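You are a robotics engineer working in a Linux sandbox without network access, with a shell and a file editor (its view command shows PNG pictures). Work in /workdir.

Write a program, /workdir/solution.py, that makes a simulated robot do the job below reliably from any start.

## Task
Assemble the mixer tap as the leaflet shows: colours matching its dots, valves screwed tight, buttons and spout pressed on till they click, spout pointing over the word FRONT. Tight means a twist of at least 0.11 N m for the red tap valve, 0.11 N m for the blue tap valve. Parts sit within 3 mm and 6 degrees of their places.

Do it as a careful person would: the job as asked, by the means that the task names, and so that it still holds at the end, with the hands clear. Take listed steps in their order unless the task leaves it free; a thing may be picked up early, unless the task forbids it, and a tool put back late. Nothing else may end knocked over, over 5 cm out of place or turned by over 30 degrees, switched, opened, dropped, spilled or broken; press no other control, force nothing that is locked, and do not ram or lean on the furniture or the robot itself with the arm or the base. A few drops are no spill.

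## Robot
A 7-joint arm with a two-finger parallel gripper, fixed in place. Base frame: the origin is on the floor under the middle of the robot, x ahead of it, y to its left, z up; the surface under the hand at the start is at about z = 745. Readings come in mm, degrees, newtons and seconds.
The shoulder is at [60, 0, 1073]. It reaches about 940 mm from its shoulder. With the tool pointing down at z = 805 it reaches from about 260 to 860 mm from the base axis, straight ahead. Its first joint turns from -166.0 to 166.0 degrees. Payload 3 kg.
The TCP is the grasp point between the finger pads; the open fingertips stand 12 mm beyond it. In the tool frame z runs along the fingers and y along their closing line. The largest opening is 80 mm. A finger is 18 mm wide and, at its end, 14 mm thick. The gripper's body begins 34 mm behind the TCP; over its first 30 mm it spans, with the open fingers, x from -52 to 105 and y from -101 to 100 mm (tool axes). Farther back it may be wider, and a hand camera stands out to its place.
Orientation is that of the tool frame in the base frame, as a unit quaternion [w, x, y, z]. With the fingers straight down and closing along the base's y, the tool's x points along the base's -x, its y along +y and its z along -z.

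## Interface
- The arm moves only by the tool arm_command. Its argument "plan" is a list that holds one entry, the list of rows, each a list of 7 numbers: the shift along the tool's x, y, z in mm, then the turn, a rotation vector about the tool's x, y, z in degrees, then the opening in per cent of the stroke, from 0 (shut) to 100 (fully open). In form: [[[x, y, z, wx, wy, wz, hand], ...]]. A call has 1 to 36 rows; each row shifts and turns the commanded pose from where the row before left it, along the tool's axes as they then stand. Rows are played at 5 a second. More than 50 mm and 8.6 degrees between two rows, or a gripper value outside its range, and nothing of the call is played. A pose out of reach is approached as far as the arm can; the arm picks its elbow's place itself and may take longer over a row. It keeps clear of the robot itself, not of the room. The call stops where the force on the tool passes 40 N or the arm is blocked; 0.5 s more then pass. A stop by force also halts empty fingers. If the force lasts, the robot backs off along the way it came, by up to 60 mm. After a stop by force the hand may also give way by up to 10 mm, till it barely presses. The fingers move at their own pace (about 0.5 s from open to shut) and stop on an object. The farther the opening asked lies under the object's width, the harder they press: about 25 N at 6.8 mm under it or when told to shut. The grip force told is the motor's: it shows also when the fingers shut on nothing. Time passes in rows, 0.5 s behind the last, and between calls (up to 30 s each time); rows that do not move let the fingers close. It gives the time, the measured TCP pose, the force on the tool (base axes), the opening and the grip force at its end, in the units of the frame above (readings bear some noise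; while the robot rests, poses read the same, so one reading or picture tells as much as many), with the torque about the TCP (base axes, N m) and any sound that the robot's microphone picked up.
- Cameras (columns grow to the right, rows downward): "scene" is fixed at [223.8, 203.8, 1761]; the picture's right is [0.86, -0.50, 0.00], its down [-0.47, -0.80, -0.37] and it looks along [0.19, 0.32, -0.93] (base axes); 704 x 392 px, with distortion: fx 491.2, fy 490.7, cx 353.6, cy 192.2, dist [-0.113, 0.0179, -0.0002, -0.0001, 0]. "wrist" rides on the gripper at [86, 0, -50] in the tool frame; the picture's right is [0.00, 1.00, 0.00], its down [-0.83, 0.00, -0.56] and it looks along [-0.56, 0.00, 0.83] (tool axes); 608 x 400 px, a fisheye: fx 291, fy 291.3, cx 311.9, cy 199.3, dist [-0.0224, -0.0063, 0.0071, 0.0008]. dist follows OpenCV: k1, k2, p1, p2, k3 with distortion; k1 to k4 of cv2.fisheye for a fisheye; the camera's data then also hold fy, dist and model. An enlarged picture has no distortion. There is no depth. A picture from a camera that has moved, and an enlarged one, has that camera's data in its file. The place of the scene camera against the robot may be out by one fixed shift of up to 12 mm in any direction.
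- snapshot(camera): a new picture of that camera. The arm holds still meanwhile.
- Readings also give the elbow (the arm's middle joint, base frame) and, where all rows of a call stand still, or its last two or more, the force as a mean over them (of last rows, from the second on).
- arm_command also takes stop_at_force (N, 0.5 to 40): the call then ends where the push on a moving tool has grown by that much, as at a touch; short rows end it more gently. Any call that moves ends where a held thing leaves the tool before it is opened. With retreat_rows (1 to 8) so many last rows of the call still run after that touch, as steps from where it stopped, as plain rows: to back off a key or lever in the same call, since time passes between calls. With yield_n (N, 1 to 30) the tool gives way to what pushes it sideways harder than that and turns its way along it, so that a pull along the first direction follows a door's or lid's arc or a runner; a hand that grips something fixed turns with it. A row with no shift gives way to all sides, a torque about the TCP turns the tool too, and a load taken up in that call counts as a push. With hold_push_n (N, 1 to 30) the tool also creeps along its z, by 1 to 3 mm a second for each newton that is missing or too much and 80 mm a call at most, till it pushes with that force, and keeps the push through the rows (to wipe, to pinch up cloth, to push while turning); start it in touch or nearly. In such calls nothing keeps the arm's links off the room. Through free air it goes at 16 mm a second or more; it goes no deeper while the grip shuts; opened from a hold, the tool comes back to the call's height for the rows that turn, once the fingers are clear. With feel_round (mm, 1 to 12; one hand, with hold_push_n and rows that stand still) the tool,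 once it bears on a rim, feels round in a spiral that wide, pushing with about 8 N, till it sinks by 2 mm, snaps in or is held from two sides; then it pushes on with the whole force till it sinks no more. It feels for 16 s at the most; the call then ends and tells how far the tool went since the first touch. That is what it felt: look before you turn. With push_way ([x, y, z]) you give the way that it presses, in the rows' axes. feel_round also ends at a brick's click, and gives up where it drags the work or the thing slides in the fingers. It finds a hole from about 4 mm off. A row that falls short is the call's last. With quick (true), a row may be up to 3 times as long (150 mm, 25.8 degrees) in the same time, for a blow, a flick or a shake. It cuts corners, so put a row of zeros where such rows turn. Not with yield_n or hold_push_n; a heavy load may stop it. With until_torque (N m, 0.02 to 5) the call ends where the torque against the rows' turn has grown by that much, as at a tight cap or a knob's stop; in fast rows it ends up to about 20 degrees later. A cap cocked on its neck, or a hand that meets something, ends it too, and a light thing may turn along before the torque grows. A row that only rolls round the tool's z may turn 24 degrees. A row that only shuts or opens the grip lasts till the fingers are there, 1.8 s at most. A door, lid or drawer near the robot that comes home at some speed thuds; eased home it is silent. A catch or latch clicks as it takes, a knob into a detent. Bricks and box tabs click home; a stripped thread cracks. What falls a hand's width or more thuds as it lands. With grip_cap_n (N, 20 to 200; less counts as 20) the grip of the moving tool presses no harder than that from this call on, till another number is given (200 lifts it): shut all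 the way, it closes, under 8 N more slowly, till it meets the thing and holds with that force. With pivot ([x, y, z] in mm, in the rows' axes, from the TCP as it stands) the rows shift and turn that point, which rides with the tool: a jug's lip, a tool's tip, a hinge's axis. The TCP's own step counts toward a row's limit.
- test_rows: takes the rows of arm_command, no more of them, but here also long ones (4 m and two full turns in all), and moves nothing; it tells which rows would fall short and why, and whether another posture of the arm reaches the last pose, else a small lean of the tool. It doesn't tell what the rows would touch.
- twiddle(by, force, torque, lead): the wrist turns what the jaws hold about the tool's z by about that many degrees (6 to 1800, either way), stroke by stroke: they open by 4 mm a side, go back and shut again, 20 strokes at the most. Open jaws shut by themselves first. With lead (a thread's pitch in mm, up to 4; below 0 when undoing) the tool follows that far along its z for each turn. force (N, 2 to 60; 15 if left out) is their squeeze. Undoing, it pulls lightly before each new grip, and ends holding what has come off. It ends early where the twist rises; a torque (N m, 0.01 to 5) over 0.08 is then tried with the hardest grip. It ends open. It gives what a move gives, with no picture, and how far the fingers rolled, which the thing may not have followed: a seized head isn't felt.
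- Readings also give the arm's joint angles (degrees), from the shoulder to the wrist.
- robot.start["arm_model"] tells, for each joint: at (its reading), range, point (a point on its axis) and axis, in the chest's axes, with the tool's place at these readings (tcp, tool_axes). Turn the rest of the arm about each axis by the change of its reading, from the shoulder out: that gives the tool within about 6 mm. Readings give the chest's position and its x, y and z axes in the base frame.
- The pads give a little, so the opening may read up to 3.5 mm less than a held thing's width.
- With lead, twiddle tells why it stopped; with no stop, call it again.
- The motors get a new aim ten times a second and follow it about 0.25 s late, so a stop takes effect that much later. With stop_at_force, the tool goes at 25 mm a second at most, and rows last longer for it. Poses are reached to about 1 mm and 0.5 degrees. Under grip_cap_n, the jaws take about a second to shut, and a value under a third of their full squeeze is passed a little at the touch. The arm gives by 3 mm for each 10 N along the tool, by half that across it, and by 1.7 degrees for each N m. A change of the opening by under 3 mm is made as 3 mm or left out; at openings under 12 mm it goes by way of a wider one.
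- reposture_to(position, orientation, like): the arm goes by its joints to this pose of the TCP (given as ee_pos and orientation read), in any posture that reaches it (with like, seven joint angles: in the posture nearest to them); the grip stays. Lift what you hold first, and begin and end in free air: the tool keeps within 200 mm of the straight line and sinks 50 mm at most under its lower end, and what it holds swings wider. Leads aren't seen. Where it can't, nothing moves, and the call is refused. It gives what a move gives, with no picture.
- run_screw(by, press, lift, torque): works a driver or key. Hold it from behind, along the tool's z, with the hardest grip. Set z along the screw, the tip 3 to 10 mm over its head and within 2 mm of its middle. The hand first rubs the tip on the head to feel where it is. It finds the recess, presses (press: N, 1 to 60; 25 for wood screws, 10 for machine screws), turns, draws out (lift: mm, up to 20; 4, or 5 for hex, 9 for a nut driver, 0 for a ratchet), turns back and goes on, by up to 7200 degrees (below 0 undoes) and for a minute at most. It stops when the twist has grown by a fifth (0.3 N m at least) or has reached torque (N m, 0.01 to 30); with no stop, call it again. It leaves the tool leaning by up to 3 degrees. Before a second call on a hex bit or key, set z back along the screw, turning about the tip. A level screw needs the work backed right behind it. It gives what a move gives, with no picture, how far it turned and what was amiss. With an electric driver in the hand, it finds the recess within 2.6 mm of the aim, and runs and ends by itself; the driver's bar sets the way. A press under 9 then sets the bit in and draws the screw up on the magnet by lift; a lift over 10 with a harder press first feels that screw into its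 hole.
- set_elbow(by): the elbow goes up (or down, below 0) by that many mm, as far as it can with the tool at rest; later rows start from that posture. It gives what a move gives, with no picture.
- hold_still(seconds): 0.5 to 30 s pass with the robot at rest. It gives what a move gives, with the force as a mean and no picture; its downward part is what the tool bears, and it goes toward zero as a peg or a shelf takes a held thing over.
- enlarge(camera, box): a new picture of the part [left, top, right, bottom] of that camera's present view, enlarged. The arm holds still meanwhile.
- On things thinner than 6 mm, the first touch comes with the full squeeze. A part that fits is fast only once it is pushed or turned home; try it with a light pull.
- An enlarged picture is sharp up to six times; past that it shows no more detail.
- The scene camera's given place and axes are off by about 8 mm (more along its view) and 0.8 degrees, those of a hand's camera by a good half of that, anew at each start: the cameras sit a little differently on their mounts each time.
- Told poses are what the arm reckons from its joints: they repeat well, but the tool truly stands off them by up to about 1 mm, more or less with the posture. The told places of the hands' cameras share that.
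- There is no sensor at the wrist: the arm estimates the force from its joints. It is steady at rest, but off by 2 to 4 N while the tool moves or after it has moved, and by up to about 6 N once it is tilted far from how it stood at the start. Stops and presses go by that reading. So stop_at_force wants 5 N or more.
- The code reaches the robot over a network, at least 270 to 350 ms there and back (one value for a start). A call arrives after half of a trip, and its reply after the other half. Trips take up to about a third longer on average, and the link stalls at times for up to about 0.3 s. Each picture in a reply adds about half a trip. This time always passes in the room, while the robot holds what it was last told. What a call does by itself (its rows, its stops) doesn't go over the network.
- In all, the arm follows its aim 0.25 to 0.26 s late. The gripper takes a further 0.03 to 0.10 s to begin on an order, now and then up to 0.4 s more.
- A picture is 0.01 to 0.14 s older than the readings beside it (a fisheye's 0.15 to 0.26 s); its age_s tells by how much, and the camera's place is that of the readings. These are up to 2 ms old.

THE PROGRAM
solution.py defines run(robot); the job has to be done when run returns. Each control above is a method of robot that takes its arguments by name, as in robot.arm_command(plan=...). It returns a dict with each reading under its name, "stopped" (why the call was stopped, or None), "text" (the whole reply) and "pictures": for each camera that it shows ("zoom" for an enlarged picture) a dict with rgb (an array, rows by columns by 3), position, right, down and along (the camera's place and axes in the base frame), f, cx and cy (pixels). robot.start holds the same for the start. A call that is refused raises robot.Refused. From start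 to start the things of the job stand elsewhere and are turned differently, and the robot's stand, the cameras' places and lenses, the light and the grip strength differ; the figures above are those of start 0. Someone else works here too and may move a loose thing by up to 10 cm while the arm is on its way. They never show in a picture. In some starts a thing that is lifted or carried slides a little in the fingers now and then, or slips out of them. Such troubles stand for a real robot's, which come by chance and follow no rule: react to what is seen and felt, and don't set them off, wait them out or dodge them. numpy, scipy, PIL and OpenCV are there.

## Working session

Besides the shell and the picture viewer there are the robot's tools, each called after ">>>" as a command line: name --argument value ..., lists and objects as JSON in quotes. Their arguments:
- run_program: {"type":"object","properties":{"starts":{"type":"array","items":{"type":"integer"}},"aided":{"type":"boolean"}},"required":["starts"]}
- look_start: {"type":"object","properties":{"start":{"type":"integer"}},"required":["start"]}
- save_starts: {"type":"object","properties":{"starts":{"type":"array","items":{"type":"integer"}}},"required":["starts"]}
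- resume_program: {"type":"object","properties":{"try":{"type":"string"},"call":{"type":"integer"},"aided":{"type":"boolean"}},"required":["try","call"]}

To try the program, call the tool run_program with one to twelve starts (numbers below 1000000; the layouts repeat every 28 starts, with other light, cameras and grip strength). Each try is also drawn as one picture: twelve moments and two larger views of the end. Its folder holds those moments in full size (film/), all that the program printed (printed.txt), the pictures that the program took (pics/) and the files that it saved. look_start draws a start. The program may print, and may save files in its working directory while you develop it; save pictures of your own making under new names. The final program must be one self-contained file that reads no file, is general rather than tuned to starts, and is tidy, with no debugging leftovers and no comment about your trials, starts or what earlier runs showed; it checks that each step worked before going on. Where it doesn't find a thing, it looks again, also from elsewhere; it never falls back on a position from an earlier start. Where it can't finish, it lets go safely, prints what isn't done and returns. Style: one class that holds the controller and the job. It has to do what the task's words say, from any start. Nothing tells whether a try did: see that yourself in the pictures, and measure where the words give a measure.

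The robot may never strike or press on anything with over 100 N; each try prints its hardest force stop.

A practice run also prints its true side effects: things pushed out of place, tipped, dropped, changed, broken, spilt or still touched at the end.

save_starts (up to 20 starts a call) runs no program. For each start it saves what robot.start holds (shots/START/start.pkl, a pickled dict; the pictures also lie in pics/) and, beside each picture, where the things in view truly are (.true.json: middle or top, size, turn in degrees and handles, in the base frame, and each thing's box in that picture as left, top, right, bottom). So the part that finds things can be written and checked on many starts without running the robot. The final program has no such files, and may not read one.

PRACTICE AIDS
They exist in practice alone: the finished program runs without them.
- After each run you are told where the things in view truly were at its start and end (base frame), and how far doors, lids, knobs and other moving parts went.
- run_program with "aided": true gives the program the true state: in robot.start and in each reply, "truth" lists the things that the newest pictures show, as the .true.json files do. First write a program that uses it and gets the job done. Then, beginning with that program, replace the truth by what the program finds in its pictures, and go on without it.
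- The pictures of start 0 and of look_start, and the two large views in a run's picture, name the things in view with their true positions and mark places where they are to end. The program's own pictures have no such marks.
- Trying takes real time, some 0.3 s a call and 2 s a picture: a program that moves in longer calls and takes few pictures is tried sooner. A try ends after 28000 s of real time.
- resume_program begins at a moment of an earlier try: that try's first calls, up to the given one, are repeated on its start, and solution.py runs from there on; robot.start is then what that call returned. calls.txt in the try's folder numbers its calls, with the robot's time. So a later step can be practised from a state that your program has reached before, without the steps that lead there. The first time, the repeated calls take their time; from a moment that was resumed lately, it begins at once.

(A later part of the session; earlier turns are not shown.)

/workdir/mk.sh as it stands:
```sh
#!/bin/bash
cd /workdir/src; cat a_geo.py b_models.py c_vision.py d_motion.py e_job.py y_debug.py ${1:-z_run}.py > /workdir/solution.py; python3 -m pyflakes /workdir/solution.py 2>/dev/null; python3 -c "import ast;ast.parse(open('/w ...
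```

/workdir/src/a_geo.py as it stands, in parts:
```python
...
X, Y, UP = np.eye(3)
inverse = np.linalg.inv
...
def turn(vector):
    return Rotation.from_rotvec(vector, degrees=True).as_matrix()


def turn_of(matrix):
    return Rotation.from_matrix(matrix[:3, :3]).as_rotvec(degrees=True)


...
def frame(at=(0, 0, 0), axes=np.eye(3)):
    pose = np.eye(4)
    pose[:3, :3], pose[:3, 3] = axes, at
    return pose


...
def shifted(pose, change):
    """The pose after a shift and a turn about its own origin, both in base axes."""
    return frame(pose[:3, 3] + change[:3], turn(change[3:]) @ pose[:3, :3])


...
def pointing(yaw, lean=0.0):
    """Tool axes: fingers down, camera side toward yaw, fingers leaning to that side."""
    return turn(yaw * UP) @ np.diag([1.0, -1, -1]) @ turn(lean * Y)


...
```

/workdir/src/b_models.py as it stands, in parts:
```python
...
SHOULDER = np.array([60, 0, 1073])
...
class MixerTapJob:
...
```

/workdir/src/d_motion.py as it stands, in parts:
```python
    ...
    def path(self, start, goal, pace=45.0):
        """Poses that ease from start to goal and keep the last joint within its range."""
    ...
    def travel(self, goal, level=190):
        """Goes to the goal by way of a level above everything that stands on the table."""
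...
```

>>> run_program --starts '[0,15,1,2,3,4,5,6,8,9,10,11]' --aided true

```text
start 0: the program ran to its end; ended at 651 s after 168 calls; force stops 0; side effects: none; picture: runs/019_start0/film.png
truly, at the start (base frame, mm): tap shroud middle [271.0, 702.0, 784.0], turned -46.0 degrees; cross handle middle [714.0, 205.0, 781.0], turned -45.0 degrees; tap shroud middle [215.0, 760.0, 784.0], turned -46.0 degrees; cross handle middle [781.0, 272.0, 781.0], turned -45.0 degrees; red tap valve middle [224.0, 657.0, 788.0], turned -46.0 degrees; red index button middle [258.0, 801.0, 778.0], turned -46.0 degrees; blue tap valve middle [168.0, 714.0, 788.0], turned -46.0 degrees; blue index button middle [313.0, 744.0, 778.0], turned -46.0 degrees; tap spout middle [689.0, 314.0, 819.0], turned -45.0 degrees; tap body middle [502.0, 438.0, 780.0], turned -45.0 degrees; mixer tap leaflet middle [625.0, 711.0, 878.0], turned -41.0 degrees; spout holder middle [725.0, 279.0, 781.0], turned -45.0 degrees
truly, at the end (base frame, mm): tap shroud middle [439.0, 502.0, 820.0], turned -74.0 degrees; cross handle middle [438.0, 502.0, 842.0], turned 45.0 degrees; tap shroud middle [566.0, 375.0, 820.0], turned -79.0 degrees; cross handle middle [565.0, 374.0, 842.0], turned 45.0 degrees; red index button middle [438.0, 502.0, 858.0], turned -77.0 degrees; blue index button middle [566.0, 375.0, 858.0], turned -72.0 degrees; tap spout middle [455.0, 391.0, 862.0], turned -45.0 degrees; tap body middle [502.0, 438.0, 780.0], turned -45.0 degrees; spout holder middle [725.0, 279.0, 781.0], turned -45.0 degrees; mixer tap leaflet middle [625.0, 711.0, 878.0], turned -41.0 degrees
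truly, parts that move: vice handle turns from 0 (shut) to 4900 (open) degrees: 0 at the start, 0 to 0 on the way, 0 at the end; vice jaw slides from -2 (shut) to 55 (open) mm: -2 at the start, -2 to -2 on the way, -2 at the end

start 15: the program ran to its end; ended at 660 s after 182 calls; force stops 0; side effects: none; picture: runs/019_start15/film.png
truly, at the start (base frame, mm): tap shroud middle [743.0, 229.0, 784.0], turned -81.0 degrees; cross handle middle [700.0, -460.0, 781.0], turned -90.0 degrees; tap shroud middle [730.0, 308.0, 784.0], turned -81.0 degrees; cross handle middle [795.0, -460.0, 781.0], turned -90.0 degrees; red tap valve middle [679.0, 219.0, 788.0], turned -81.0 degrees; red index button middle [790.0, 318.0, 778.0], turned -81.0 degrees; blue tap valve middle [666.0, 298.0, 788.0], turned -81.0 degrees; blue index button middle [803.0, 239.0, 778.0], turned -81.0 degrees; tap spout middle [759.0, -365.0, 819.0], turned -90.0 degrees
truly, at the end (base frame, mm): tap shroud middle [715.0, -55.0, 820.0], turned -100.0 degrees; cross handle middle [715.0, -55.0, 842.0], turned 0.0 degrees; tap shroud middle [715.0, -235.0, 820.0], turned -105.0 degrees; cross handle middle [715.0, -235.0, 842.0], turned 0.0 degrees; red index button middle [715.0, -55.0, 858.0], turned -104.0 degrees; blue index button middle [715.0, -235.0, 858.0], turned -102.0 degrees; tap spout middle [649.0, -145.0, 862.0], turned -90.0 degrees; tap body middle [715.0, -145.0, 780.0], turned -90.0 degrees; mixer tap leaflet middle [983.0, -119.0, 878.0], turned -93.0 degrees; spout holder middle [746.0, -407.0, 781.0], turned -95.0 degrees
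truly, parts that move: vice handle turns from 0 (shut) to 4900 (open) degrees: 0 at the start, 0 to 0 on the way, 0 at the end; vice jaw slides from -2 (shut) to 55 (open) mm: -2 at the start, -2 to -2 on the way, -2 at the end

start 1: the program did not end by itself; ended at 175 s after 40 calls; force stops 0; side effects: mx cold valve is still touched; picture: runs/019_start1/film.png
truly, at the start (base frame, mm): tap shroud middle [294.0, 686.0, 784.0], turned -38.0 degrees; cross handle middle [782.0, 150.0, 781.0], turned -41.0 degrees; tap shroud middle [231.0, 736.0, 784.0], turned -38.0 degrees; cross handle middle [845.0, 222.0, 781.0], turned -41.0 degrees; red tap valve middle [254.0, 635.0, 788.0], turned -38.0 degrees; red index button middle [269.0, 783.0, 778.0], turned -38.0 degrees; blue tap valve middle [191.0, 685.0, 788.0], turned -38.0 degrees; blue index button middle [331.0, 733.0, 778.0], turned -38.0 degrees; tap spout middle [749.0, 257.0, 819.0], turned -41.0 degrees; tap body middle [537.0, 403.0, 780.0], turned -45.0 degrees; mixer tap leaflet middle [655.0, 640.0, 878.0], turned -47.0 degrees; spout holder middle [788.0, 225.0, 781.0], turned -41.0 degrees
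truly, at the end (base frame, mm): tap shroud middle [294.0, 686.0, 784.0], turned -38.0 degrees; cross handle middle [782.0, 150.0, 781.0], turned -41.0 degrees; tap shroud middle [231.0, 736.0, 784.0], turned -38.0 degrees; cross handle middle [845.0, 222.0, 781.0], turned -41.0 degrees; red tap valve middle [474.0, 467.0, 824.0], turned 15.0 degrees; red index button middle [269.0, 783.0, 778.0], turned -38.0 degrees; blue tap valve middle [191.0, 684.0, 814.0], turned -37.0 degrees; blue index button middle [331.0, 733.0, 778.0], turned -38.0 degrees; tap spout middle [749.0, 257.0, 819.0], turned -41.0 degrees; valve holder middle [260.0, 707.0, 758.0], turned -38.0 degrees; vice handle middle [2.0, 1049.0, 777.0], turned to 0.0 degrees (shut 0.0, open 4900.0); tap body middle [537.0, 403.0, 780.0], turned -45.0 degrees
truly, parts that move: vice handle turns from 0 (shut) to 4900 (open) degrees: 0 at the start, 0 to 0 on the way, 0 at the end

start 2: the program ran to its end; ended at 681 s after 179 calls; force stops 0; side effects: none; picture: runs/019_start2/film.png
truly, at the start (base frame, mm): tap shroud middle [307.0, 674.0, 784.0], turned -50.0 degrees; cross handle middle [750.0, 170.0, 781.0], turned -45.0 degrees; tap shroud middle [255.0, 735.0, 784.0], turned -50.0 degrees; cross handle middle [817.0, 237.0, 781.0], turned -45.0 degrees; red tap valve middle [257.0, 632.0, 788.0], turned -50.0 degrees; red index button middle [301.0, 774.0, 778.0], turned -50.0 degrees; blue tap valve middle [205.0, 693.0, 788.0], turned -50.0 degrees; blue index button middle [352.0, 713.0, 778.0], turned -50.0 degrees; tap spout middle [724.0, 278.0, 819.0], turned -45.0 degrees; valve holder middle [277.0, 701.0, 758.0], turned -50.0 degrees
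truly, at the end (base frame, mm): tap shroud middle [474.0, 467.0, 820.0], turned -75.0 degrees; cross handle middle [474.0, 467.0, 842.0], turned 45.0 degrees; tap shroud middle [601.0, 339.0, 820.0], turned -80.0 degrees; cross handle middle [601.0, 340.0, 842.0], turned 45.0 degrees; red index button middle [474.0, 467.0, 858.0], turned -78.0 degrees; blue index button middle [601.0, 339.0, 858.0], turned -72.0 degrees; tap spout middle [491.0, 356.0, 862.0], turned -45.0 degrees; tap body middle [537.0, 403.0, 780.0], turned -45.0 degrees; spout holder middle [759.0, 245.0, 781.0], turned -46.0 degrees; mixer tap leaflet middle [769.0, 592.0, 878.0], turned -39.0 degrees
truly, parts that move: vice handle turns from 0 (shut) to 4900 (open) degrees: 0 at the start, 0 to 0 on the way, 0 at the end; vice jaw slides from -2 (shut) to 55 (open) mm: -2 at the start, -2 to -2 on the way, -2 at the end

start 3: the program ran to its end; ended at 630 s after 179 calls; force stops 1, the hardest at 40 N; side effects: none; picture: runs/019_start3/film.png
truly, at the start (base frame, mm): tap shroud middle [323.0, 707.0, 784.0], turned -45.0 degrees; cross handle middle [785.0, 205.0, 781.0], turned -45.0 degrees; tap shroud middle [266.0, 763.0, 784.0], turned -45.0 degrees; cross handle middle [852.0, 272.0, 781.0], turned -45.0 degrees; red tap valve middle [277.0, 661.0, 788.0], turned -45.0 degrees; red index button middle [309.0, 806.0, 778.0], turned -45.0 degrees; blue tap valve middle [220.0, 717.0, 788.0], turned -45.0 degrees; blue index button middle [365.0, 749.0, 778.0], turned -45.0 degrees; tap spout middle [759.0, 314.0, 819.0], turned -45.0 degrees; valve holder middle [291.0, 731.0, 758.0], turned -45.0 degrees
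truly, at the end (base frame, mm): tap shroud middle [509.0, 502.0, 820.0], turned -72.0 degrees; cross handle middle [509.0, 502.0, 842.0], turned 45.0 degrees; tap shroud middle [636.0, 375.0, 820.0], turned -75.0 degrees; cross handle middle [636.0, 375.0, 842.0], turned 45.0 degrees; red index button middle [509.0, 502.0, 858.0], turned -73.0 degrees; blue index button middle [636.0, 375.0, 858.0], turned -67.0 degrees; tap spout middle [526.0, 391.0, 862.0], turned -45.0 degrees; tap body middle [573.0, 438.0, 780.0], turned -45.0 degrees; mixer tap leaflet middle [824.0, 563.0, 878.0], turned -48.0 degrees; spout holder middle [790.0, 281.0, 781.0], turned -48.0 degrees
truly, parts that move: vice handle turns from 0 (shut) to 4900 (open) degrees: 0 at the start, 0 to 0 on the way, 0 at the end; vice jaw slides from -2 (shut) to 55 (open) mm: -2 at the start, -2 to -2 on the way, -2 at the end

start 4: the program did not end by itself; ended at 28 s after 15 calls; force stops 0; side effects: none; picture: runs/019_start4/film.png
truly, at the start (base frame, mm): tap shroud middle [256.0, 707.0, 784.0], turned -45.0 degrees; cross handle middle [714.0, 205.0, 781.0], turned -45.0 degrees; tap shroud middle [199.0, 764.0, 784.0], turned -45.0 degrees; cross handle middle [781.0, 272.0, 781.0], turned -45.0 degrees; red tap valve middle [210.0, 661.0, 788.0], turned -45.0 degrees; red index button middle [242.0, 806.0, 778.0], turned -45.0 degrees; blue tap valve middle [153.0, 718.0, 788.0], turned -45.0 degrees; blue index button middle [298.0, 749.0, 778.0], turned -45.0 degrees; tap spout middle [689.0, 314.0, 819.0], turned -45.0 degrees
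truly, at the end (base frame, mm): tap shroud middle [256.0, 707.0, 784.0], turned -45.0 degrees; cross handle middle [714.0, 205.0, 781.0], turned -45.0 degrees; tap shroud middle [199.0, 764.0, 784.0], turned -45.0 degrees; cross handle middle [781.0, 272.0, 781.0], turned -45.0 degrees; red tap valve middle [210.0, 661.0, 788.0], turned -45.0 degrees; blue tap valve middle [153.0, 718.0, 788.0], turned -45.0 degrees; tap spout middle [689.0, 314.0, 819.0], turned -45.0 degrees; tap body middle [502.0, 438.0, 780.0], turned -45.0 degrees; spout holder middle [725.0, 279.0, 781.0], turned -45.0 degrees; mixer tap leaflet middle [706.0, 638.0, 878.0], turned -37.0 degrees

start 5: the program did not end by itself; ended at 45 s after 16 calls; force stops 0; side effects: none; picture: runs/019_start5/film.png
truly, at the start (base frame, mm): tap shroud middle [280.0, 740.0, 784.0], turned -36.0 degrees; cross handle middle [750.0, 240.0, 781.0], turned -45.0 degrees; tap shroud middle [215.0, 787.0, 784.0], turned -36.0 degrees; cross handle middle [817.0, 308.0, 781.0], turned -45.0 degrees; red tap valve middle [242.0, 687.0, 788.0], turned -36.0 degrees; red index button middle [250.0, 836.0, 778.0], turned -36.0 degrees; blue tap valve middle [177.0, 734.0, 788.0], turned -36.0 degrees; blue index button middle [315.0, 789.0, 778.0], turned -36.0 degrees; tap spout middle [724.0, 349.0, 819.0], turned -45.0 degrees
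truly, at the end (base frame, mm): tap shroud middle [280.0, 740.0, 784.0], turned -36.0 degrees; cross handle middle [750.0, 240.0, 781.0], turned -45.0 degrees; tap shroud middle [215.0, 787.0, 784.0], turned -36.0 degrees; cross handle middle [817.0, 308.0, 781.0], turned -45.0 degrees; red tap valve middle [242.0, 687.0, 788.0], turned -36.0 degrees; red index button middle [250.0, 836.0, 778.0], turned -36.0 degrees; blue tap valve middle [177.0, 734.0, 788.0], turned -36.0 degrees; blue index button middle [315.0, 789.0, 778.0], turned -36.0 degrees; tap spout middle [724.0, 349.0, 819.0], turned -45.0 degrees; tap body middle [537.0, 474.0, 780.0], turned -45.0 degrees; spout holder middle [760.0, 315.0, 781.0], turned -45.0 degrees; mixer tap leaflet middle [640.0, 740.0, 878.0], turned -49.0 degrees

start 6: the program ran to its end; ended at 604 s after 177 calls; force stops 0; side effects: none; picture: runs/019_start6/film.png
truly, at the start (base frame, mm): tap shroud middle [355.0, 681.0, 784.0], turned -36.0 degrees; cross handle middle [820.0, 170.0, 781.0], turned -45.0 degrees; tap shroud middle [291.0, 728.0, 784.0], turned -36.0 degrees; cross handle middle [887.0, 237.0, 781.0], turned -45.0 degrees; red tap valve middle [317.0, 628.0, 788.0], turned -36.0 degrees; red index button middle [326.0, 776.0, 778.0], turned -36.0 degrees; blue tap valve middle [252.0, 676.0, 788.0], turned -36.0 degrees; blue index button middle [390.0, 729.0, 778.0], turned -36.0 degrees; tap spout middle [795.0, 278.0, 819.0], turned -45.0 degrees
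truly, at the end (base frame, mm): tap shroud middle [544.0, 467.0, 820.0], turned -58.0 degrees; cross handle middle [545.0, 467.0, 842.0], turned 45.0 degrees; tap shroud middle [672.0, 339.0, 820.0], turned -63.0 degrees; cross handle middle [672.0, 340.0, 842.0], turned 45.0 degrees; red index button middle [545.0, 467.0, 858.0], turned -62.0 degrees; blue index button middle [672.0, 339.0, 858.0], turned -59.0 degrees; tap spout middle [561.0, 356.0, 862.0], turned -45.0 degrees; tap body middle [608.0, 403.0, 780.0], turned -45.0 degrees; mixer tap leaflet middle [766.0, 615.0, 878.0], turned -47.0 degrees; spout holder middle [819.0, 243.0, 781.0], turned -50.0 degrees
truly, parts that move: vice handle turns from 0 (shut) to 4900 (open) degrees: 0 at the start, 0 to 0 on the way, 0 at the end; vice jaw slides from -2 (shut) to 55 (open) mm: -2 at the start, -2 to -2 on the way, -2 at the end

start 8: the program ran to its end; ended at 593 s after 168 calls; force stops 0; side effects: none; picture: runs/019_start8/film.png
truly, at the start (base frame, mm): tap shroud middle [209.0, 749.0, 784.0], turned -37.0 degrees; cross handle middle [679.0, 240.0, 781.0], turned -45.0 degrees; tap shroud middle [145.0, 797.0, 784.0], turned -37.0 degrees; cross handle middle [746.0, 308.0, 781.0], turned -45.0 degrees; red tap valve middle [170.0, 697.0, 788.0], turned -37.0 degrees; red index button middle [181.0, 845.0, 778.0], turned -37.0 degrees; blue tap valve middle [106.0, 745.0, 788.0], turned -37.0 degrees; blue index button middle [245.0, 797.0, 778.0], turned -37.0 degrees; tap spout middle [653.0, 349.0, 819.0], turned -45.0 degrees
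truly, at the end (base frame, mm): tap shroud middle [403.0, 537.0, 820.0], turned -71.0 degrees; cross handle middle [403.0, 538.0, 842.0], turned 45.0 degrees; tap shroud middle [531.0, 410.0, 820.0], turned -76.0 degrees; cross handle middle [530.0, 410.0, 842.0], turned 45.0 degrees; red index button middle [403.0, 537.0, 858.0], turned -74.0 degrees; blue index button middle [530.0, 410.0, 858.0], turned -69.0 degrees; tap spout middle [420.0, 427.0, 862.0], turned -45.0 degrees; tap body middle [467.0, 474.0, 780.0], turned -45.0 degrees; mixer tap leaflet middle [668.0, 639.0, 878.0], turned -46.0 degrees; spout holder middle [689.0, 315.0, 781.0], turned -45.0 degrees
truly, parts that move: vice handle turns from 0 (shut) to 4900 (open) degrees: 0 at the start, 0 to 0 on the way, 0 at the end; vice jaw slides from -2 (shut) to 55 (open) mm: -2 at the start, -2 to -2 on the way, -2 at the end

start 9: the program did not end by itself; ended at 28 s after 16 calls; force stops 0; side effects: none; picture: runs/019_start9/film.png
truly, at the start (base frame, mm): tap shroud middle [342.0, 641.0, 784.0], turned -47.0 degrees; cross handle middle [785.0, 134.0, 781.0], turned -45.0 degrees; tap shroud middle [288.0, 700.0, 784.0], turned -47.0 degrees; cross handle middle [852.0, 201.0, 781.0], turned -45.0 degrees; red tap valve middle [294.0, 597.0, 788.0], turned -47.0 degrees; red index button middle [332.0, 741.0, 778.0], turned -47.0 degrees; blue tap valve middle [240.0, 656.0, 788.0], turned -47.0 degrees; blue index button middle [386.0, 682.0, 778.0], turned -47.0 degrees; tap spout middle [759.0, 243.0, 819.0], turned -45.0 degrees; tap body middle [573.0, 368.0, 780.0], turned -45.0 degrees; spout holder middle [796.0, 208.0, 781.0], turned -45.0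 degrees
truly, at the end (base frame, mm): tap shroud middle [342.0, 641.0, 784.0], turned -47.0 degrees; cross handle middle [785.0, 134.0, 781.0], turned -45.0 degrees; tap shroud middle [288.0, 700.0, 784.0], turned -47.0 degrees; cross handle middle [852.0, 201.0, 781.0], turned -45.0 degrees; red tap valve middle [294.0, 597.0, 788.0], turned -47.0 degrees; red index button middle [332.0, 741.0, 778.0], turned -47.0 degrees; blue tap valve middle [240.0, 656.0, 788.0], turned -47.0 degrees; blue index button middle [386.0, 682.0, 778.0], turned -47.0 degrees; tap spout middle [759.0, 243.0, 819.0], turned -45.0 degrees; tap body middle [573.0, 368.0, 780.0], turned -45.0 degrees; spout holder middle [796.0, 208.0, 781.0], turned -45.0 degrees; mixer tap leaflet middle [760.0, 571.0, 878.0], turned -45.0 degrees

start 10: the program ran to its end; ended at 614 s after 186 calls; force stops 0; side effects: none; picture: runs/019_start10/film.png
truly, at the start (base frame, mm): tap shroud middle [357.0, 704.0, 784.0], turned -43.0 degrees; cross handle middle [785.0, 205.0, 781.0], turned -45.0 degrees; tap shroud middle [298.0, 759.0, 784.0], turned -43.0 degrees; cross handle middle [852.0, 272.0, 781.0], turned -45.0 degrees; red tap valve middle [312.0, 656.0, 788.0], turned -43.0 degrees; red index button middle [340.0, 802.0, 778.0], turned -43.0 degrees; blue tap valve middle [254.0, 711.0, 788.0], turned -43.0 degrees; blue index button middle [398.0, 747.0, 778.0], turned -43.0 degrees; tap spout middle [759.0, 314.0, 819.0], turned -45.0 degrees; tap body middle [573.0, 438.0, 780.0], turned -45.0 degrees
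truly, at the end (base frame, mm): tap shroud middle [637.0, 375.0, 820.0], turned -72.0 degrees; cross handle middle [509.0, 502.0, 842.0], turned 45.0 degrees; tap shroud middle [510.0, 502.0, 820.0], turned -71.0 degrees; cross handle middle [636.0, 375.0, 842.0], turned 45.0 degrees; red index button middle [509.0, 502.0, 858.0], turned -69.0 degrees; blue index button middle [636.0, 375.0, 858.0], turned -61.0 degrees; tap spout middle [526.0, 391.0, 862.0], turned -45.0 degrees; tap body middle [573.0, 438.0, 780.0], turned -45.0 degrees; mixer tap leaflet middle [723.0, 673.0, 878.0], turned -45.0 degrees; spout holder middle [786.0, 282.0, 781.0], turned -50.0 degrees
truly, parts that move: vice handle turns from 0 (shut) to 4900 (open) degrees: 0 at the start, 0 to 0 on the way, 0 at the end; vice jaw slides from -2 (shut) to 55 (open) mm: -2 at the start, -2 to -2 on the way, -2 at the end

start 11: the program did not end by itself; ended at 31 s after 14 calls; force stops 0; side effects: none; picture: runs/019_start11/film.png
truly, at the start (base frame, mm): tap shroud middle [254.0, 720.0, 784.0], turned -40.0 degrees; cross handle middle [748.0, 184.0, 781.0], turned -46.0 degrees; tap shroud middle [193.0, 772.0, 784.0], turned -40.0 degrees; cross handle middle [817.0, 250.0, 781.0], turned -46.0 degrees; red tap valve middle [211.0, 671.0, 788.0], turned -40.0 degrees; red index button middle [232.0, 818.0, 778.0], turned -40.0 degrees; blue tap valve middle [150.0, 723.0, 788.0], turned -40.0 degrees; blue index button middle [292.0, 766.0, 778.0], turned -40.0 degrees; tap spout middle [725.0, 294.0, 819.0], turned -46.0 degrees; tap body middle [502.0, 438.0, 780.0], turned -45.0 degrees
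truly, at the end (base frame, mm): tap shroud middle [254.0, 720.0, 784.0], turned -40.0 degrees; cross handle middle [748.0, 184.0, 781.0], turned -46.0 degrees; tap shroud middle [193.0, 772.0, 784.0], turned -40.0 degrees; cross handle middle [817.0, 250.0, 781.0], turned -46.0 degrees; red tap valve middle [211.0, 671.0, 788.0], turned -40.0 degrees; red index button middle [232.0, 818.0, 778.0], turned -40.0 degrees; blue tap valve middle [150.0, 723.0, 788.0], turned -40.0 degrees; blue index button middle [292.0, 766.0, 778.0], turned -40.0 degrees; tap spout middle [725.0, 294.0, 819.0], turned -46.0 degrees; tap body middle [502.0, 438.0, 780.0], turned -45.0 degrees; spout holder middle [761.0, 258.0, 781.0], turned -46.0 degrees; mixer tap leaflet middle [687.0, 656.0, 878.0], turned -37.0 degrees
```

```bash
cd /workdir; free -m; cat /sys/fs/cgroup/memory.max /sys/fs/cgroup/memory.events 2>/dev/null; for s in 1 4 5 9 11; do echo == $s; ls runs/019_start$s | grep -v '^v0' | tr '\n' ' '; tail -n 5 runs/019_start$s/printed.txt; tail -n 2 runs/019_start$s/log.txt | cut -c1-200;  tail -n 1 runs/019_start$s/calls.txt; done; df -h /workdir | tail -1; du -sh runs
```

```text
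               total        used        free      shared  buff/cache   available
Mem:            3984         357        3394          13         454        3627
Swap:              0           0           0
== 1
calls.txt film film.png log.txt pics printed.txt solution.py  163.3 both [190.49, 684.46, 771.21] 53.09 0.58
 173.2 width 18.4
40 175.2 s arm_command
== 4
calls.txt film film.png log.txt pics printed.txt solution.py   21.9 view [501.39, 437.49, 744.68] 0.71 v005 <tap body [502.0, 438.0, 780.0] y-45.0 t0>
  24.8 view [501.51, 437.97, 745.85] 0.65 v006 <tap body [502.0, 438.0, 780.0] y-45.0 t0>
15 27.7 s arm_command
== 5
calls.txt film film.png log.txt pics printed.txt solution.py   21.5 view [536.48, 473.1, 746.12] 0.67 v005 <tap body [537.0, 474.0, 780.0] y-45.0 t0>
  23.9 view [536.73, 473.37, 747.65] 0.62 v006 <tap body [537.0, 474.0, 780.0] y-45.0 t0>
16 45.0 s enlarge
== 9
calls.txt film film.png log.txt pics printed.txt solution.py   21.3 view [571.13, 367.46, 744.91] 0.71 v005 <tap body [573.0, 368.0, 780.0] y-45.0 t0>
  24.2 view [570.78, 367.37, 745.81] 0.64 v006 <tap body [573.0, 368.0, 780.0] y-45.0 t0>
16 27.7 s enlarge
== 11
calls.txt film film.png log.txt pics printed.txt solution.py   25.0 view [503.54, 439.78, 745.29] 0.67 v004 <tap body [502.0, 438.0, 780.0] y-45.0 t0>
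  27.7 view [501.6, 438.72, 745.21] 0.69 v005 <tap body [502.0, 438.0, 780.0] y-45.0 t0>
14 31.0 s enlarge
/dev/vda        252G  2.3G   79G   3% /
808M	runs
```

```bash
cd /workdir; for s in 0 15 2 3 6 8 10; do echo == $s; grep -E '!!|FAILED|TROUBLE' runs/019_start$s/log.txt | grep -v -E 'twist at the wrist|heard: snap' | cut -c1-250; grep -E ' held ' runs/019_start$s/log.txt | sed 's/v0.*//' | awk '{$1="";print}' | sed 's/held //; s/, /,/g'| cut -c1-100; done
```

```text
== 0
 510.0 FAILED blue side handle
 647.9 FAILED spout
 [-0.33,-0.14,21.96] was [0.0,0.0,20.5] [0.22,-0.2,-0.07] 0.57
 [0.01,-0.11,23.47] was [0.0,0.0,20.5] [-0.36,-0.33,-0.56] 0.57
 [0.71,-0.1,22.93] was [-0.0,0.0,23.0] [0.58,-0.09,0.0] 0.62
 [0.35,-0.06,22.91] was [0.0,-0.0,23.0] [0.37,-0.14,-0.0] 0.65
 [-0.37,-0.06,16.4] was [-0.0,0.0,13.0] [0.02,-0.1,0.31] 0.5
 [0.11,-0.02,12.68] was [-0.0,-0.0,13.0] [-0.2,0.27,0.34] 0.52
 [-4.33,-0.02,14.8] was [-3.01,-0.0,14.18] [-0.34,-0.01,-0.02] 0.75
 [1.92,-0.29,11.17] was [-0.0,-0.0,13.5] [-2.49,1.04,0.01] 0.6
 [1.32,-0.2,11.8] was [1.92,-0.29,11.17] [0.37,-0.47,-0.01] 0.54
 [53.33,-0.66,101.73] was [54.0,0.0,103.0] [0.25,-0.59,-0.4] 0.57
== 15
 657.2 FAILED spout
 [0.37,-0.12,20.41] was [-0.0,0.0,20.5] [-0.25,0.06,-0.43] 0.55
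 [-0.09,-0.09,20.08] was [-0.0,0.0,20.5] [0.09,-0.05,-0.32] 0.53
 [0.11,-0.08,23.2] was [-0.0,-0.0,23.0] [0.0,-0.17,-0.0] 0.6
 [0.79,-0.11,22.97] was [0.0,0.0,23.0] [0.22,-0.13,0.0] 0.55
 [0.31,-0.11,12.79] was [0.0,0.0,13.0] [-0.19,-0.02,-0.46] 0.53
 [-0.53,-0.19,12.23] was [0.0,0.0,13.0] [0.07,-0.47,-0.13] 0.43
 [0.59,-0.03,12.12] was [-0.72,0.0,13.73] [-1.02,2.19,-0.0] 0.59
 [0.55,-0.02,12.18] was [0.59,-0.03,12.12] [-0.03,-0.15,-0.01] 0.58
 [-0.49,-0.12,13.63] was [-0.0,0.0,13.5] [-0.06,0.26,0.0] 0.5
 [52.21,0.6,103.71] was [54.0,0.0,103.0] [-0.34,0.73,0.02] 0.5
== 2
 677.9 FAILED spout
 [-0.7,-0.07,20.07] was [0.0,-0.0,20.5] [-0.07,-0.32,-0.36] 0.52
 [-0.08,0.01,20.07] was [-0.0,0.0,20.5] [-0.26,-0.06,-0.13] 0.58
 [0.52,0.06,22.21] was [0.0,-0.0,23.0] [0.36,-0.22,0.0] 0.55
 [0.0,0.04,23.01] was [0.0,0.0,23.0] [0.27,-0.12,-0.0] 0.58
 [-0.42,-0.03,13.38] was [0.0,0.0,13.0] [-0.13,-0.1,-0.57] 0.47
 [-0.47,0.04,13.36] was [0.0,0.0,13.0] [0.04,0.02,0.34] 0.44
 [-2.74,0.04,14.93] was [-1.46,0.0,13.92] [-0.31,-0.11,-0.02] 0.59
 [-0.82,-0.07,13.64] was [0.0,-0.0,13.5] [-0.03,0.22,-0.0] 0.52
 [53.27,0.16,101.69] was [54.0,0.0,103.0] [0.05,-0.27,-0.33] 0.43
== 3
       !! 523.8 arm_command stopped in row 5: the force on the tool passed its limit at 40 N (the readings are from after the stop); the commanded pose is now the measured one [509.4, 502.5, 866.8] [-0.4, -0.7, 1.8] 20.0
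 627.1 FAILED spout
 [-0.09,0.01,20.58] was [-0.0,0.0,20.5] [-0.14,-0.2,0.18] 0.7
 [0.52,0.01,19.77] was [0.0,0.0,20.5] [0.16,-0.3,-0.69] 0.69
 [0.16,0.01,23.03] was [-0.0,0.0,23.0] [0.22,0.12,0.0] 0.68
 [0.17,0.01,23.25] was [0.0,-0.0,23.0] [0.25,0.05,0.0] 0.64
 [-0.06,-0.04,11.93] was [0.0,-0.0,13.0] [-0.24,-0.77,0.55] 0.53
 [0.28,-0.02,12.02] was [-0.0,0.0,13.0] [0.07,-0.52,0.01] 0.54
 [-5.61,-0.01,15.14] was [-4.64,-0.0,14.27] [0.07,0.28,0.09] 0.82
 [-0.2,0.02,11.74] was [-1.46,-0.0,13.92] [-1.48,0.45,-0.02] 0.65
 [53.2,0.36,102.33] was [54.0,0.0,103.0] [-0.23,-0.26,0.44] 0.57
== 6
 600.2 FAILED spout
 [-0.65,-0.31,22.52] was [-0.0,0.0,20.5] [0.05,-0.3,-0.29] 0.66
 [0.32,-0.25,19.67] was [0.0,0.0,20.5] [-0.24,0.14,0.04] 0.64
 [0.71,-0.36,22.25] was [0.0,-0.0,23.0] [0.21,0.04,-0.0] 0.63
 [1.03,-0.36,22.9] was [0.0,-0.0,23.0] [0.14,0.13,0.0] 0.64
 [-0.4,-0.25,16.52] was [0.0,0.0,13.0] [-0.04,0.26,0.33] 0.53
 [-0.25,-0.27,17.65] was [0.0,0.0,13.0] [0.08,0.25,0.42] 0.48
 [-2.76,-0.27,13.58] was [-2.23,0.0,14.07] [-0.61,0.07,-0.02] 0.68
 [-0.14,-0.29,12.69] was [-0.72,0.0,13.73] [-0.66,0.13,-0.01] 0.57
 [53.76,-0.58,100.78] was [54.0,-0.0,103.0] [0.08,-0.46,-0.05] 0.47
== 8
 589.7 FAILED spout
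 [-0.93,0.12,21.17] was [0.0,0.0,20.5] [0.11,0.01,0.68] 0.62
 [-0.38,0.13,21.32] was [0.0,0.0,20.5] [0.13,-0.24,0.69] 0.59
 [0.54,0.23,22.56] was [0.0,0.0,23.0] [-0.01,-0.14,0.0] 0.63
 [-1.31,0.18,23.23] was [-1.22,0.0,23.22] [0.17,-0.06,-0.0] 0.58
 [-0.51,0.23,13.35] was [-0.0,0.0,13.0] [-0.51,0.46,0.08] 0.44
 [-0.01,0.26,13.46] was [0.0,0.0,13.0] [-0.27,0.5,0.72] 0.41
 [-6.54,0.21,13.94] was [-6.3,0.0,14.16] [-0.35,-0.36,-0.18] 0.74
 [-2.37,0.23,13.52] was [-2.23,-0.0,14.07] [-0.68,-0.05,-0.04] 0.57
 [54.16,0.13,100.84] was [54.0,0.0,103.0] [0.14,-0.89,-1.14] 0.44
== 10
 611.3 FAILED spout
 [-0.65,-0.05,20.22] was [0.0,0.0,20.5] [-0.31,-0.1,0.26] 0.66
 [-0.65,-0.11,20.41] was [-0.0,0.0,20.5] [-0.05,-0.22,0.06] 0.67
 [-1.28,-0.07,23.03] was [-1.22,0.0,23.22] [0.29,-0.07,0.0] 0.72
 [0.36,-0.09,23.35] was [0.0,-0.0,23.0] [0.17,0.0,-0.0] 0.71
 [-0.81,-0.14,13.12] was [-0.0,0.0,13.0] [0.04,-0.36,-0.5] 0.6
 [-0.92,-0.15,12.9] was [0.0,0.0,13.0] [-0.15,-0.55,0.08] 0.59
 [-5.85,-0.11,14.72] was [-5.47,-0.0,14.24] [0.19,0.1,0.06] 0.82
 [-3.32,-0.08,14.74] was [-2.23,-0.0,14.07] [-0.27,-0.02,-0.02] 0.71
 [53.51,0.31,102.35] was [54.0,0.0,103.0] [-0.28,-0.24,0.52] 0.53
```

```bash
cd /workdir; dmesg 2>/dev/null | grep -i -E 'oom-kill|Killed process' | tail -5 | cut -c1-170; grep -B7 -A3 'passed its limit' runs/019_start3/log.txt | cut -c1-150; grep -B3 'FAILED blue side' runs/019_start0/log.txt | cut -c1-150; for s in 0 15 2 3 6 8 10; do grep -E ' seat ' runs/019_start$s/log.txt | awk '{printf "%s%s%s %s | ", $3,$4,$5,$9}'; echo; done;  for s in 0 15 2 3 6 8 10; do grep -B1 -E 'press.*True' runs/019_start$s/log.txt | grep False | awk '{printf "%s ", $8}'; grep calibrated runs/019_start$s/log.txt; done
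```

```text
 505.7 width 20.0
 512.9 held [-5.61, -0.01, 15.14] was [-4.64, -0.0, 14.27] [0.07, 0.28, 0.09] 0.82 v045 <red index button [508.0, 502.0, 886.0] y-73.0 t0>
 512.9 target [0.29, 0.27, 0.0] 0.56 v046 <red index button [508.0, 502.0, 886.0] y-73.0 t0>
 512.9 shift [1.18, 0.61, -8.4]
 519.4 lower 6.1 [0.3, -0.4, 1.1] True
 521.5 lower 6.0 [-1.6, -1.1, 9.4] False
       !! 523.8 arm_command heard: snap [509.4, 502.5, 866.8] [-0.4, -0.7, 1.8] 20.0
       !! 523.8 arm_command stopped in row 5: the force on the tool passed its limit at 40 N (the readings are from after the stop); the commanded pos
 523.8 lower -0.9 [-0.4, -0.7, 1.8] True
 529.4 seat [-0.69, -0.64, -1.16] [0.0, 0.0, -0.0] 0.77 v047 <tap shroud [509.0, 502.0, 820.0] y-72.0 t0>
 529.4 DONE red button
 499.5 shift [1.35, 0.43, -10.14]
 506.7 lower 0.6 [-3.3, -1.9, 2.8] False
 510.0 seat [-1.26, -1.36, -1.71] [0.0, 0.0, -0.17] 0.58 v037 <cross handle [565.0, 374.0, 842.0] y45.0 t0>
 510.0 FAILED blue side handle
[-0.32,0.04,0.1] 0.59 | [-0.22,-0.2,0.3] 0.59 | [0.22,-0.25,0.28] 0.71 | [0.38,0.17,0.34] 0.67 | [-1.1,-1.06,-1.09] 0.57 | [-1.26,-1.36,-1.71] 0.58 | [-0.92,-0.64,-1.23] 0.69 | [-0.63,-0.74,-1.29] 0.68 | [-0.7,-0.23,-5.73] 0.48 | 
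[0.11,-0.16,-0.08] 0.56 | [0.08,0.11,-0.02] 0.55 | [0.91,-0.04,1.2] 0.51 | [1.06,-0.07,1.24] 0.51 | [-1.19,-0.25,-1.12] 0.48 | [-0.6,0.14,-1.02] 0.5 | [-1.29,-0.02,-1.77] 0.68 | [-0.33,-0.03,-0.97] 0.64 | [-0.59,-0.18,-3.91] 0.43 | 
[-0.42,-0.01,-0.11] 0.54 | [0.04,-0.15,0.09] 0.47 | [-0.11,0.19,-0.08] 0.57 | [-0.29,-0.13,0.13] 0.46 | [-0.82,-1.06,-1.5] 0.44 | [-0.64,-0.81,-1.81] 0.49 | [-0.93,-0.67,-1.98] 0.65 | [-0.47,-0.38,-1.4] 0.61 | [-0.73,0.01,-5.2] 0.39 | 
[-0.18,0.07,0.27] 0.65 | [-0.13,-0.17,0.08] 0.57 | [0.1,-0.28,0.2] 0.73 | [0.03,0.11,0.21] 0.68 | [-1.18,-0.97,-1.31] 0.54 | [-0.7,-1.31,-1.74] 0.56 | [-0.69,-0.64,-1.16] 0.77 | [-0.42,-0.73,-1.12] 0.74 | [-0.81,-0.18,-5.75] 0.46 | 
[0.31,0.02,0.54] 0.57 | [-0.47,0.28,-0.09] 0.57 | [-0.26,-0.16,0.14] 0.6 | [0.36,0.28,0.58] 0.62 | [-0.37,-0.7,-1.28] 0.5 | [-1.0,-0.32,-1.15] 0.5 | [-0.4,-0.33,-1.47] 0.75 | [-0.73,-0.51,-1.11] 0.71 | [-0.2,0.1,-4.34] 0.45 | 
[-0.24,0.3,-0.06] 0.55 | [-0.17,0.11,0.03] 0.49 | [0.12,-0.05,0.08] 0.61 | [0.53,0.2,0.6] 0.59 | [-0.7,-0.39,-1.17] 0.49 | [-1.0,-0.93,-1.01] 0.49 | [-0.4,-0.45,-1.29] 0.65 | [0.02,-0.06,-0.5] 0.66 | [-2.69,-2.54,-3.73] 0.41 | 
[-0.13,0.19,0.15] 0.62 | [-0.4,0.05,-0.31] 0.56 | [0.46,0.22,0.26] 0.72 | [0.1,0.1,0.15] 0.71 | [-1.08,-0.53,-0.74] 0.56 | [-1.21,-1.18,-0.89] 0.59 | [-0.81,-0.33,-1.12] 0.76 | [-0.93,-0.63,-1.16] 0.71 | [-0.46,-0.24,-4.19] 0.48 | 
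  27.5 calibrated [-4.42, 2.72, -1.46, 0.17, -0.18, 0.25] [502.68, 438.28, 746.29] 44.98 0.12
  30.9 calibrated [2.15, -2.93, -3.09, 0.05, -0.07, 0.11] [714.36, -144.94, 745.61] -0.04 0.11
  34.0 calibrated [3.4, 0.85, 0.16, 0.5, 0.06, 0.25] [537.8, 403.14, 745.59] 44.98 0.11
  33.5 calibrated [-2.24, 0.54, 2.86, 0.04, -0.31, -0.15] [572.96, 438.25, 745.73] 44.98 0.11
  27.3 calibrated [-1.83, 0.23, 5.31, 0.42, -0.13, 0.45] [606.47, 403.47, 745.02] 45.07 0.13
  27.0 calibrated [-0.03, -1.52, 6.95, 0.19, 0.16, 0.33] [467.12, 473.77, 745.58] 44.95 0.11
  28.1 calibrated [5.06, -0.72, 3.83, 0.25, -0.4, -0.04] [573.26, 437.83, 745.4] 45.05 0.11
```

```bash
cd /workdir/src; cat > z_exp.py <<'E'


def run(robot):
    j = MixerTapJob(robot)
    out = open("log.txt", "a")
    print([(q["range"], q["at"]) for q in robot.start["arm_model"]["joints"]] if "joints" in robot.start["arm_model"] else robot.start["arm_model"], file=out)
    j.travel(frame(SHOULDER + turn(40 * UP) @ [560, 0, -100], pointing(40 - 90)))
    seen = set()
    for name, z, sign, rs in (("table", 761, 1, (450, 520, 600, 700)), ("socket", 832, -1, (570, 620, 700))):
        for r in rs:
            line = []
            for d in (0, -20, -40, -60, -90, -135, 180, 135, 90, 70, 20):
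                lean = 50
                goal = frame([*(SHOULDER + turn(40 * UP) @ [r, 0, 0])[:2], z], pointing(40 + d + (180 if sign < 0 else 0), sign * lean))
                up = shifted(goal, np.r_[120 * UP, 0, 0, 0])
                chain = [j.tool] + j.path(j.tool, up)[::-3][::-1] + [goal]
                rows = [[*map(float, np.r_[s[:3, 3], turn_of(s)]), 100.0] for s in (inverse(a) @ b for a, b in zip(chain, chain[1:]))]
                rep = robot.test_rows(plan=[rows])
                key = "".join(c for c in rep["text"] if not c.isdigit())[:60]
                if key not in seen and len(seen) < 5:
                    seen.add(key); print(name, r, d, {k: v for k, v in rep.items()}, file=out)
                line.append("%d:%s" % (d, "X" if "short" in rep["text"] and "no row" not in rep["text"] else "ok"))
                print("#", name, r, d, rep["text"].replace("\n", " | ")[:300], file=out)
            print(name, r, *line, file=out)
E
../mk.sh z_exp
```

```text
(no output)
```

>>> run_program --starts '[12]' --aided true

```text
start 12: the program ran to its end; ended at 30 s after 78 calls; force stops 0; side effects: none; picture: runs/020_start12/film.png
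truly, at the start (base frame, mm): tap shroud middle [357.0, 586.0, 784.0], turned -44.0 degrees; cross handle middle [820.0, 99.0, 781.0], turned -45.0 degrees; tap shroud middle [299.0, 642.0, 784.0], turned -44.0 degrees; cross handle middle [887.0, 166.0, 781.0], turned -45.0 degrees; red tap valve middle [312.0, 539.0, 788.0], turned -44.0 degrees; red index button middle [341.0, 685.0, 778.0], turned -44.0 degrees; blue tap valve middle [254.0, 595.0, 788.0], turned -44.0 degrees; blue index button middle [399.0, 629.0, 778.0], turned -44.0 degrees; tap spout middle [795.0, 208.0, 819.0], turned -45.0 degrees; valve holder middle [325.0, 610.0, 758.0], turned -44.0 degrees; tap body middle [608.0, 332.0, 780.0], turned -45.0 degrees
truly, at the end (base frame, mm): tap shroud middle [357.0, 586.0, 784.0], turned -44.0 degrees; cross handle middle [820.0, 99.0, 781.0], turned -45.0 degrees; tap shroud middle [299.0, 642.0, 784.0], turned -44.0 degrees; cross handle middle [887.0, 166.0, 781.0], turned -45.0 degrees; red tap valve middle [312.0, 539.0, 788.0], turned -44.0 degrees; red index button middle [341.0, 685.0, 778.0], turned -44.0 degrees; blue tap valve middle [254.0, 595.0, 788.0], turned -44.0 degrees; blue index button middle [399.0, 629.0, 778.0], turned -44.0 degrees; tap spout middle [795.0, 208.0, 819.0], turned -45.0 degrees; tap body middle [608.0, 332.0, 780.0], turned -45.0 degrees; mixer tap leaflet middle [753.0, 561.0, 878.0], turned -47.0 degrees; valve holder middle [325.0, 610.0, 758.0], turned -44.0 degrees; spout holder middle [831.0, 173.0, 781.0], turned -45.0 degrees
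```

```bash
cd /workdir; grep -v '^#' runs/020_start12/log.txt | cut -c1-900
```

```text
{'at': [57.04, -2.81, 0.21, 124.59, -0.06, 58.23, 57.47], 'range': [[-164.0, 164.0], [-99.0, 99.0], [-164.0, 164.0], [6.0, 174.0], [-164.0, 164.0], [-33.0, 179.0], [-209.0, 119.0]], 'point': [[60.0, 0.0, 0.0], [60.0, 0.0, 0.0], [51.6, -13.0, 315.6], [96.1, 56.3, 319.7], [296.3, 367.4, 187.6], [296.3, 367.4, 187.6], [343.9, 441.3, 80.6]], 'axis': [[0.0, 0.0, 1.0], [-0.839, 0.5441, 0.0], [-0.0267, -0.0412, 0.9988], [-0.841, 0.541, -0.0002], [0.46, 0.7149, -0.5266], [-0.8413, 0.5406, -0.001], [0.0008, -0.0006, -1.0]], 'slides': [False, False, False, False, False, False, False], 'tcp': [344.0, 441.3, -19.4], 'tool_axes': [[-1.0, 0.0034, -0.0008], [0.0034, 1.0, -0.0006], [0.0008, -0.0006, -1.0]]}
table 450 0 {'stopped': None, 'text': 'would fall short: row 8 (row 8: joint 5 at its end (1 is at the shoulder); short by 44.0 mm and 0.0 degrees; no clear posture reaches the last pose from here; it does with the tool turned by [7.0, 6.0, 11.0] degrees about the base axes)', 'would fall short': 'row 8 (row 8: joint 5 at its end (1 is at the shoulder); short by 44.0 mm and 0.0 degrees; no clear posture reaches the last pose from here; it does with the tool turned by [7.0, 6.0, 11.0] degrees about the base axes)', 'truth': [{'name': 'tap shroud', 'centre': [357.0, 586.0, 784.0], 'size': [36.0, 36.0, 27.0], 'yaw': -44.0, 'tilt': 0, 'foot_top_z': [771.0, 798.0]}, {'name': 'cross handle', 'centre': [820.0, 99.0, 781.0], 'size': [58.0, 58.0, 16.0], 'yaw': -45.0, 'tilt': 0, 'foot_top_z': [773.0, 789.0]}, {'name': 'tap shroud', 'centre': [299.0, 642.0, 784.0], 'size': [36.0, 36.0, 27.0], 'yaw'
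table 450 -20 {'stopped': None, 'text': 'every row is in reach', 'every row is in reach': '', 'truth': [{'name': 'tap shroud', 'centre': [357.0, 586.0, 784.0], 'size': [36.0, 36.0, 27.0], 'yaw': -44.0, 'tilt': 0, 'foot_top_z': [771.0, 798.0]}, {'name': 'cross handle', 'centre': [820.0, 99.0, 781.0], 'size': [58.0, 58.0, 16.0], 'yaw': -45.0, 'tilt': 0, 'foot_top_z': [773.0, 789.0]}, {'name': 'tap shroud', 'centre': [299.0, 642.0, 784.0], 'size': [36.0, 36.0, 27.0], 'yaw': -44.0, 'tilt': 0, 'foot_top_z': [771.0, 798.0]}, {'name': 'cross handle', 'centre': [887.0, 166.0, 781.0], 'size': [58.0, 58.0, 16.0], 'yaw': -45.0, 'tilt': 0, 'foot_top_z': [773.0, 789.0]}, {'name': 'red tap valve', 'centre': [312.0, 539.0, 788.0], 'size': [24.0, 24.0, 70.0], 'yaw': -44.0, 'tilt': 0, 'foot_top_z': [753.0, 823.0]}, {'name': 'red index button', 'centre': [341.0, 685.0, 778.0], 'size': [21.0, 21.0, 14.0], 
table 450 0:X -20:ok -40:ok -60:ok -90:ok -135:ok 180:ok 135:ok 90:ok 70:ok 20:ok
table 520 0:X -20:ok -40:ok -60:ok -90:ok -135:ok 180:ok 135:ok 90:ok 70:ok 20:ok
table 600 0:ok -20:ok -40:ok -60:ok -90:ok -135:ok 180:ok 135:ok 90:ok 70:ok 20:ok
table 700 -135 {'stopped': None, 'text': 'would fall short: row 5, 6 (row 5: the arm is stretched; short by 19.0 mm and 8.0 degrees; no clear posture reaches the last pose from here; it does with the tool turned by [20.0, -15.0, 16.0] degrees about the base axes)', 'would fall short': 'row 5, 6 (row 5: the arm is stretched; short by 19.0 mm and 8.0 degrees; no clear posture reaches the last pose from here; it does with the tool turned by [20.0, -15.0, 16.0] degrees about the base axes)', 'truth': [{'name': 'tap shroud', 'centre': [357.0, 586.0, 784.0], 'size': [36.0, 36.0, 27.0], 'yaw': -44.0, 'tilt': 0, 'foot_top_z': [771.0, 798.0]}, {'name': 'cross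 handle', 'centre': [820.0, 99.0, 781.0], 'size': [58.0, 58.0, 16.0], 'yaw': -45.0, 'tilt': 0, 'foot_top_z': [773.0, 789.0]}, {'name': 'tap shroud', 'centre': [299.0, 642.0, 784.0], 'size': [36.0, 36.0, 27.0], 'yaw': -44.0, 'tilt': 0, 'foot_t
table 700 180 {'stopped': None, 'text': 'would fall short: row 6, 7, 8 (row 6: the arm is stretched; short by 26.0 mm and 15.0 degrees; no clear posture reaches the last pose from here)', 'would fall short': 'row 6, 7, 8 (row 6: the arm is stretched; short by 26.0 mm and 15.0 degrees; no clear posture reaches the last pose from here)', 'truth': [{'name': 'tap shroud', 'centre': [357.0, 586.0, 784.0], 'size': [36.0, 36.0, 27.0], 'yaw': -44.0, 'tilt': 0, 'foot_top_z': [771.0, 798.0]}, {'name': 'cross handle', 'centre': [820.0, 99.0, 781.0], 'size': [58.0, 58.0, 16.0], 'yaw': -45.0, 'tilt': 0, 'foot_top_z': [773.0, 789.0]}, {'name': 'tap shroud', 'centre': [299.0, 642.0, 784.0], 'size': [36.0, 36.0, 27.0], 'yaw': -44.0, 'tilt': 0, 'foot_top_z': [771.0, 798.0]}, {'name': 'cross handle', 'centre': [887.0, 166.0, 781.0], 'size': [58.0, 58.0, 16.0], 'yaw': -45.0, 'tilt': 0, 'foot_top_z': [773.0
table 700 0:ok -20:ok -40:ok -60:ok -90:ok -135:X 180:X 135:X 90:ok 70:ok 20:ok
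socket 570 0:ok -20:ok -40:ok -60:ok -90:ok -135:ok 180:ok 135:ok 90:ok 70:ok 20:ok
socket 620 0:ok -20:ok -40:ok -60:ok -90:ok -135:ok 180:X 135:ok 90:ok 70:ok 20:ok
socket 700 0:ok -20:ok -40:ok -60:ok -90:ok -135:X 180:X 135:X 90:ok 70:ok 20:ok
```

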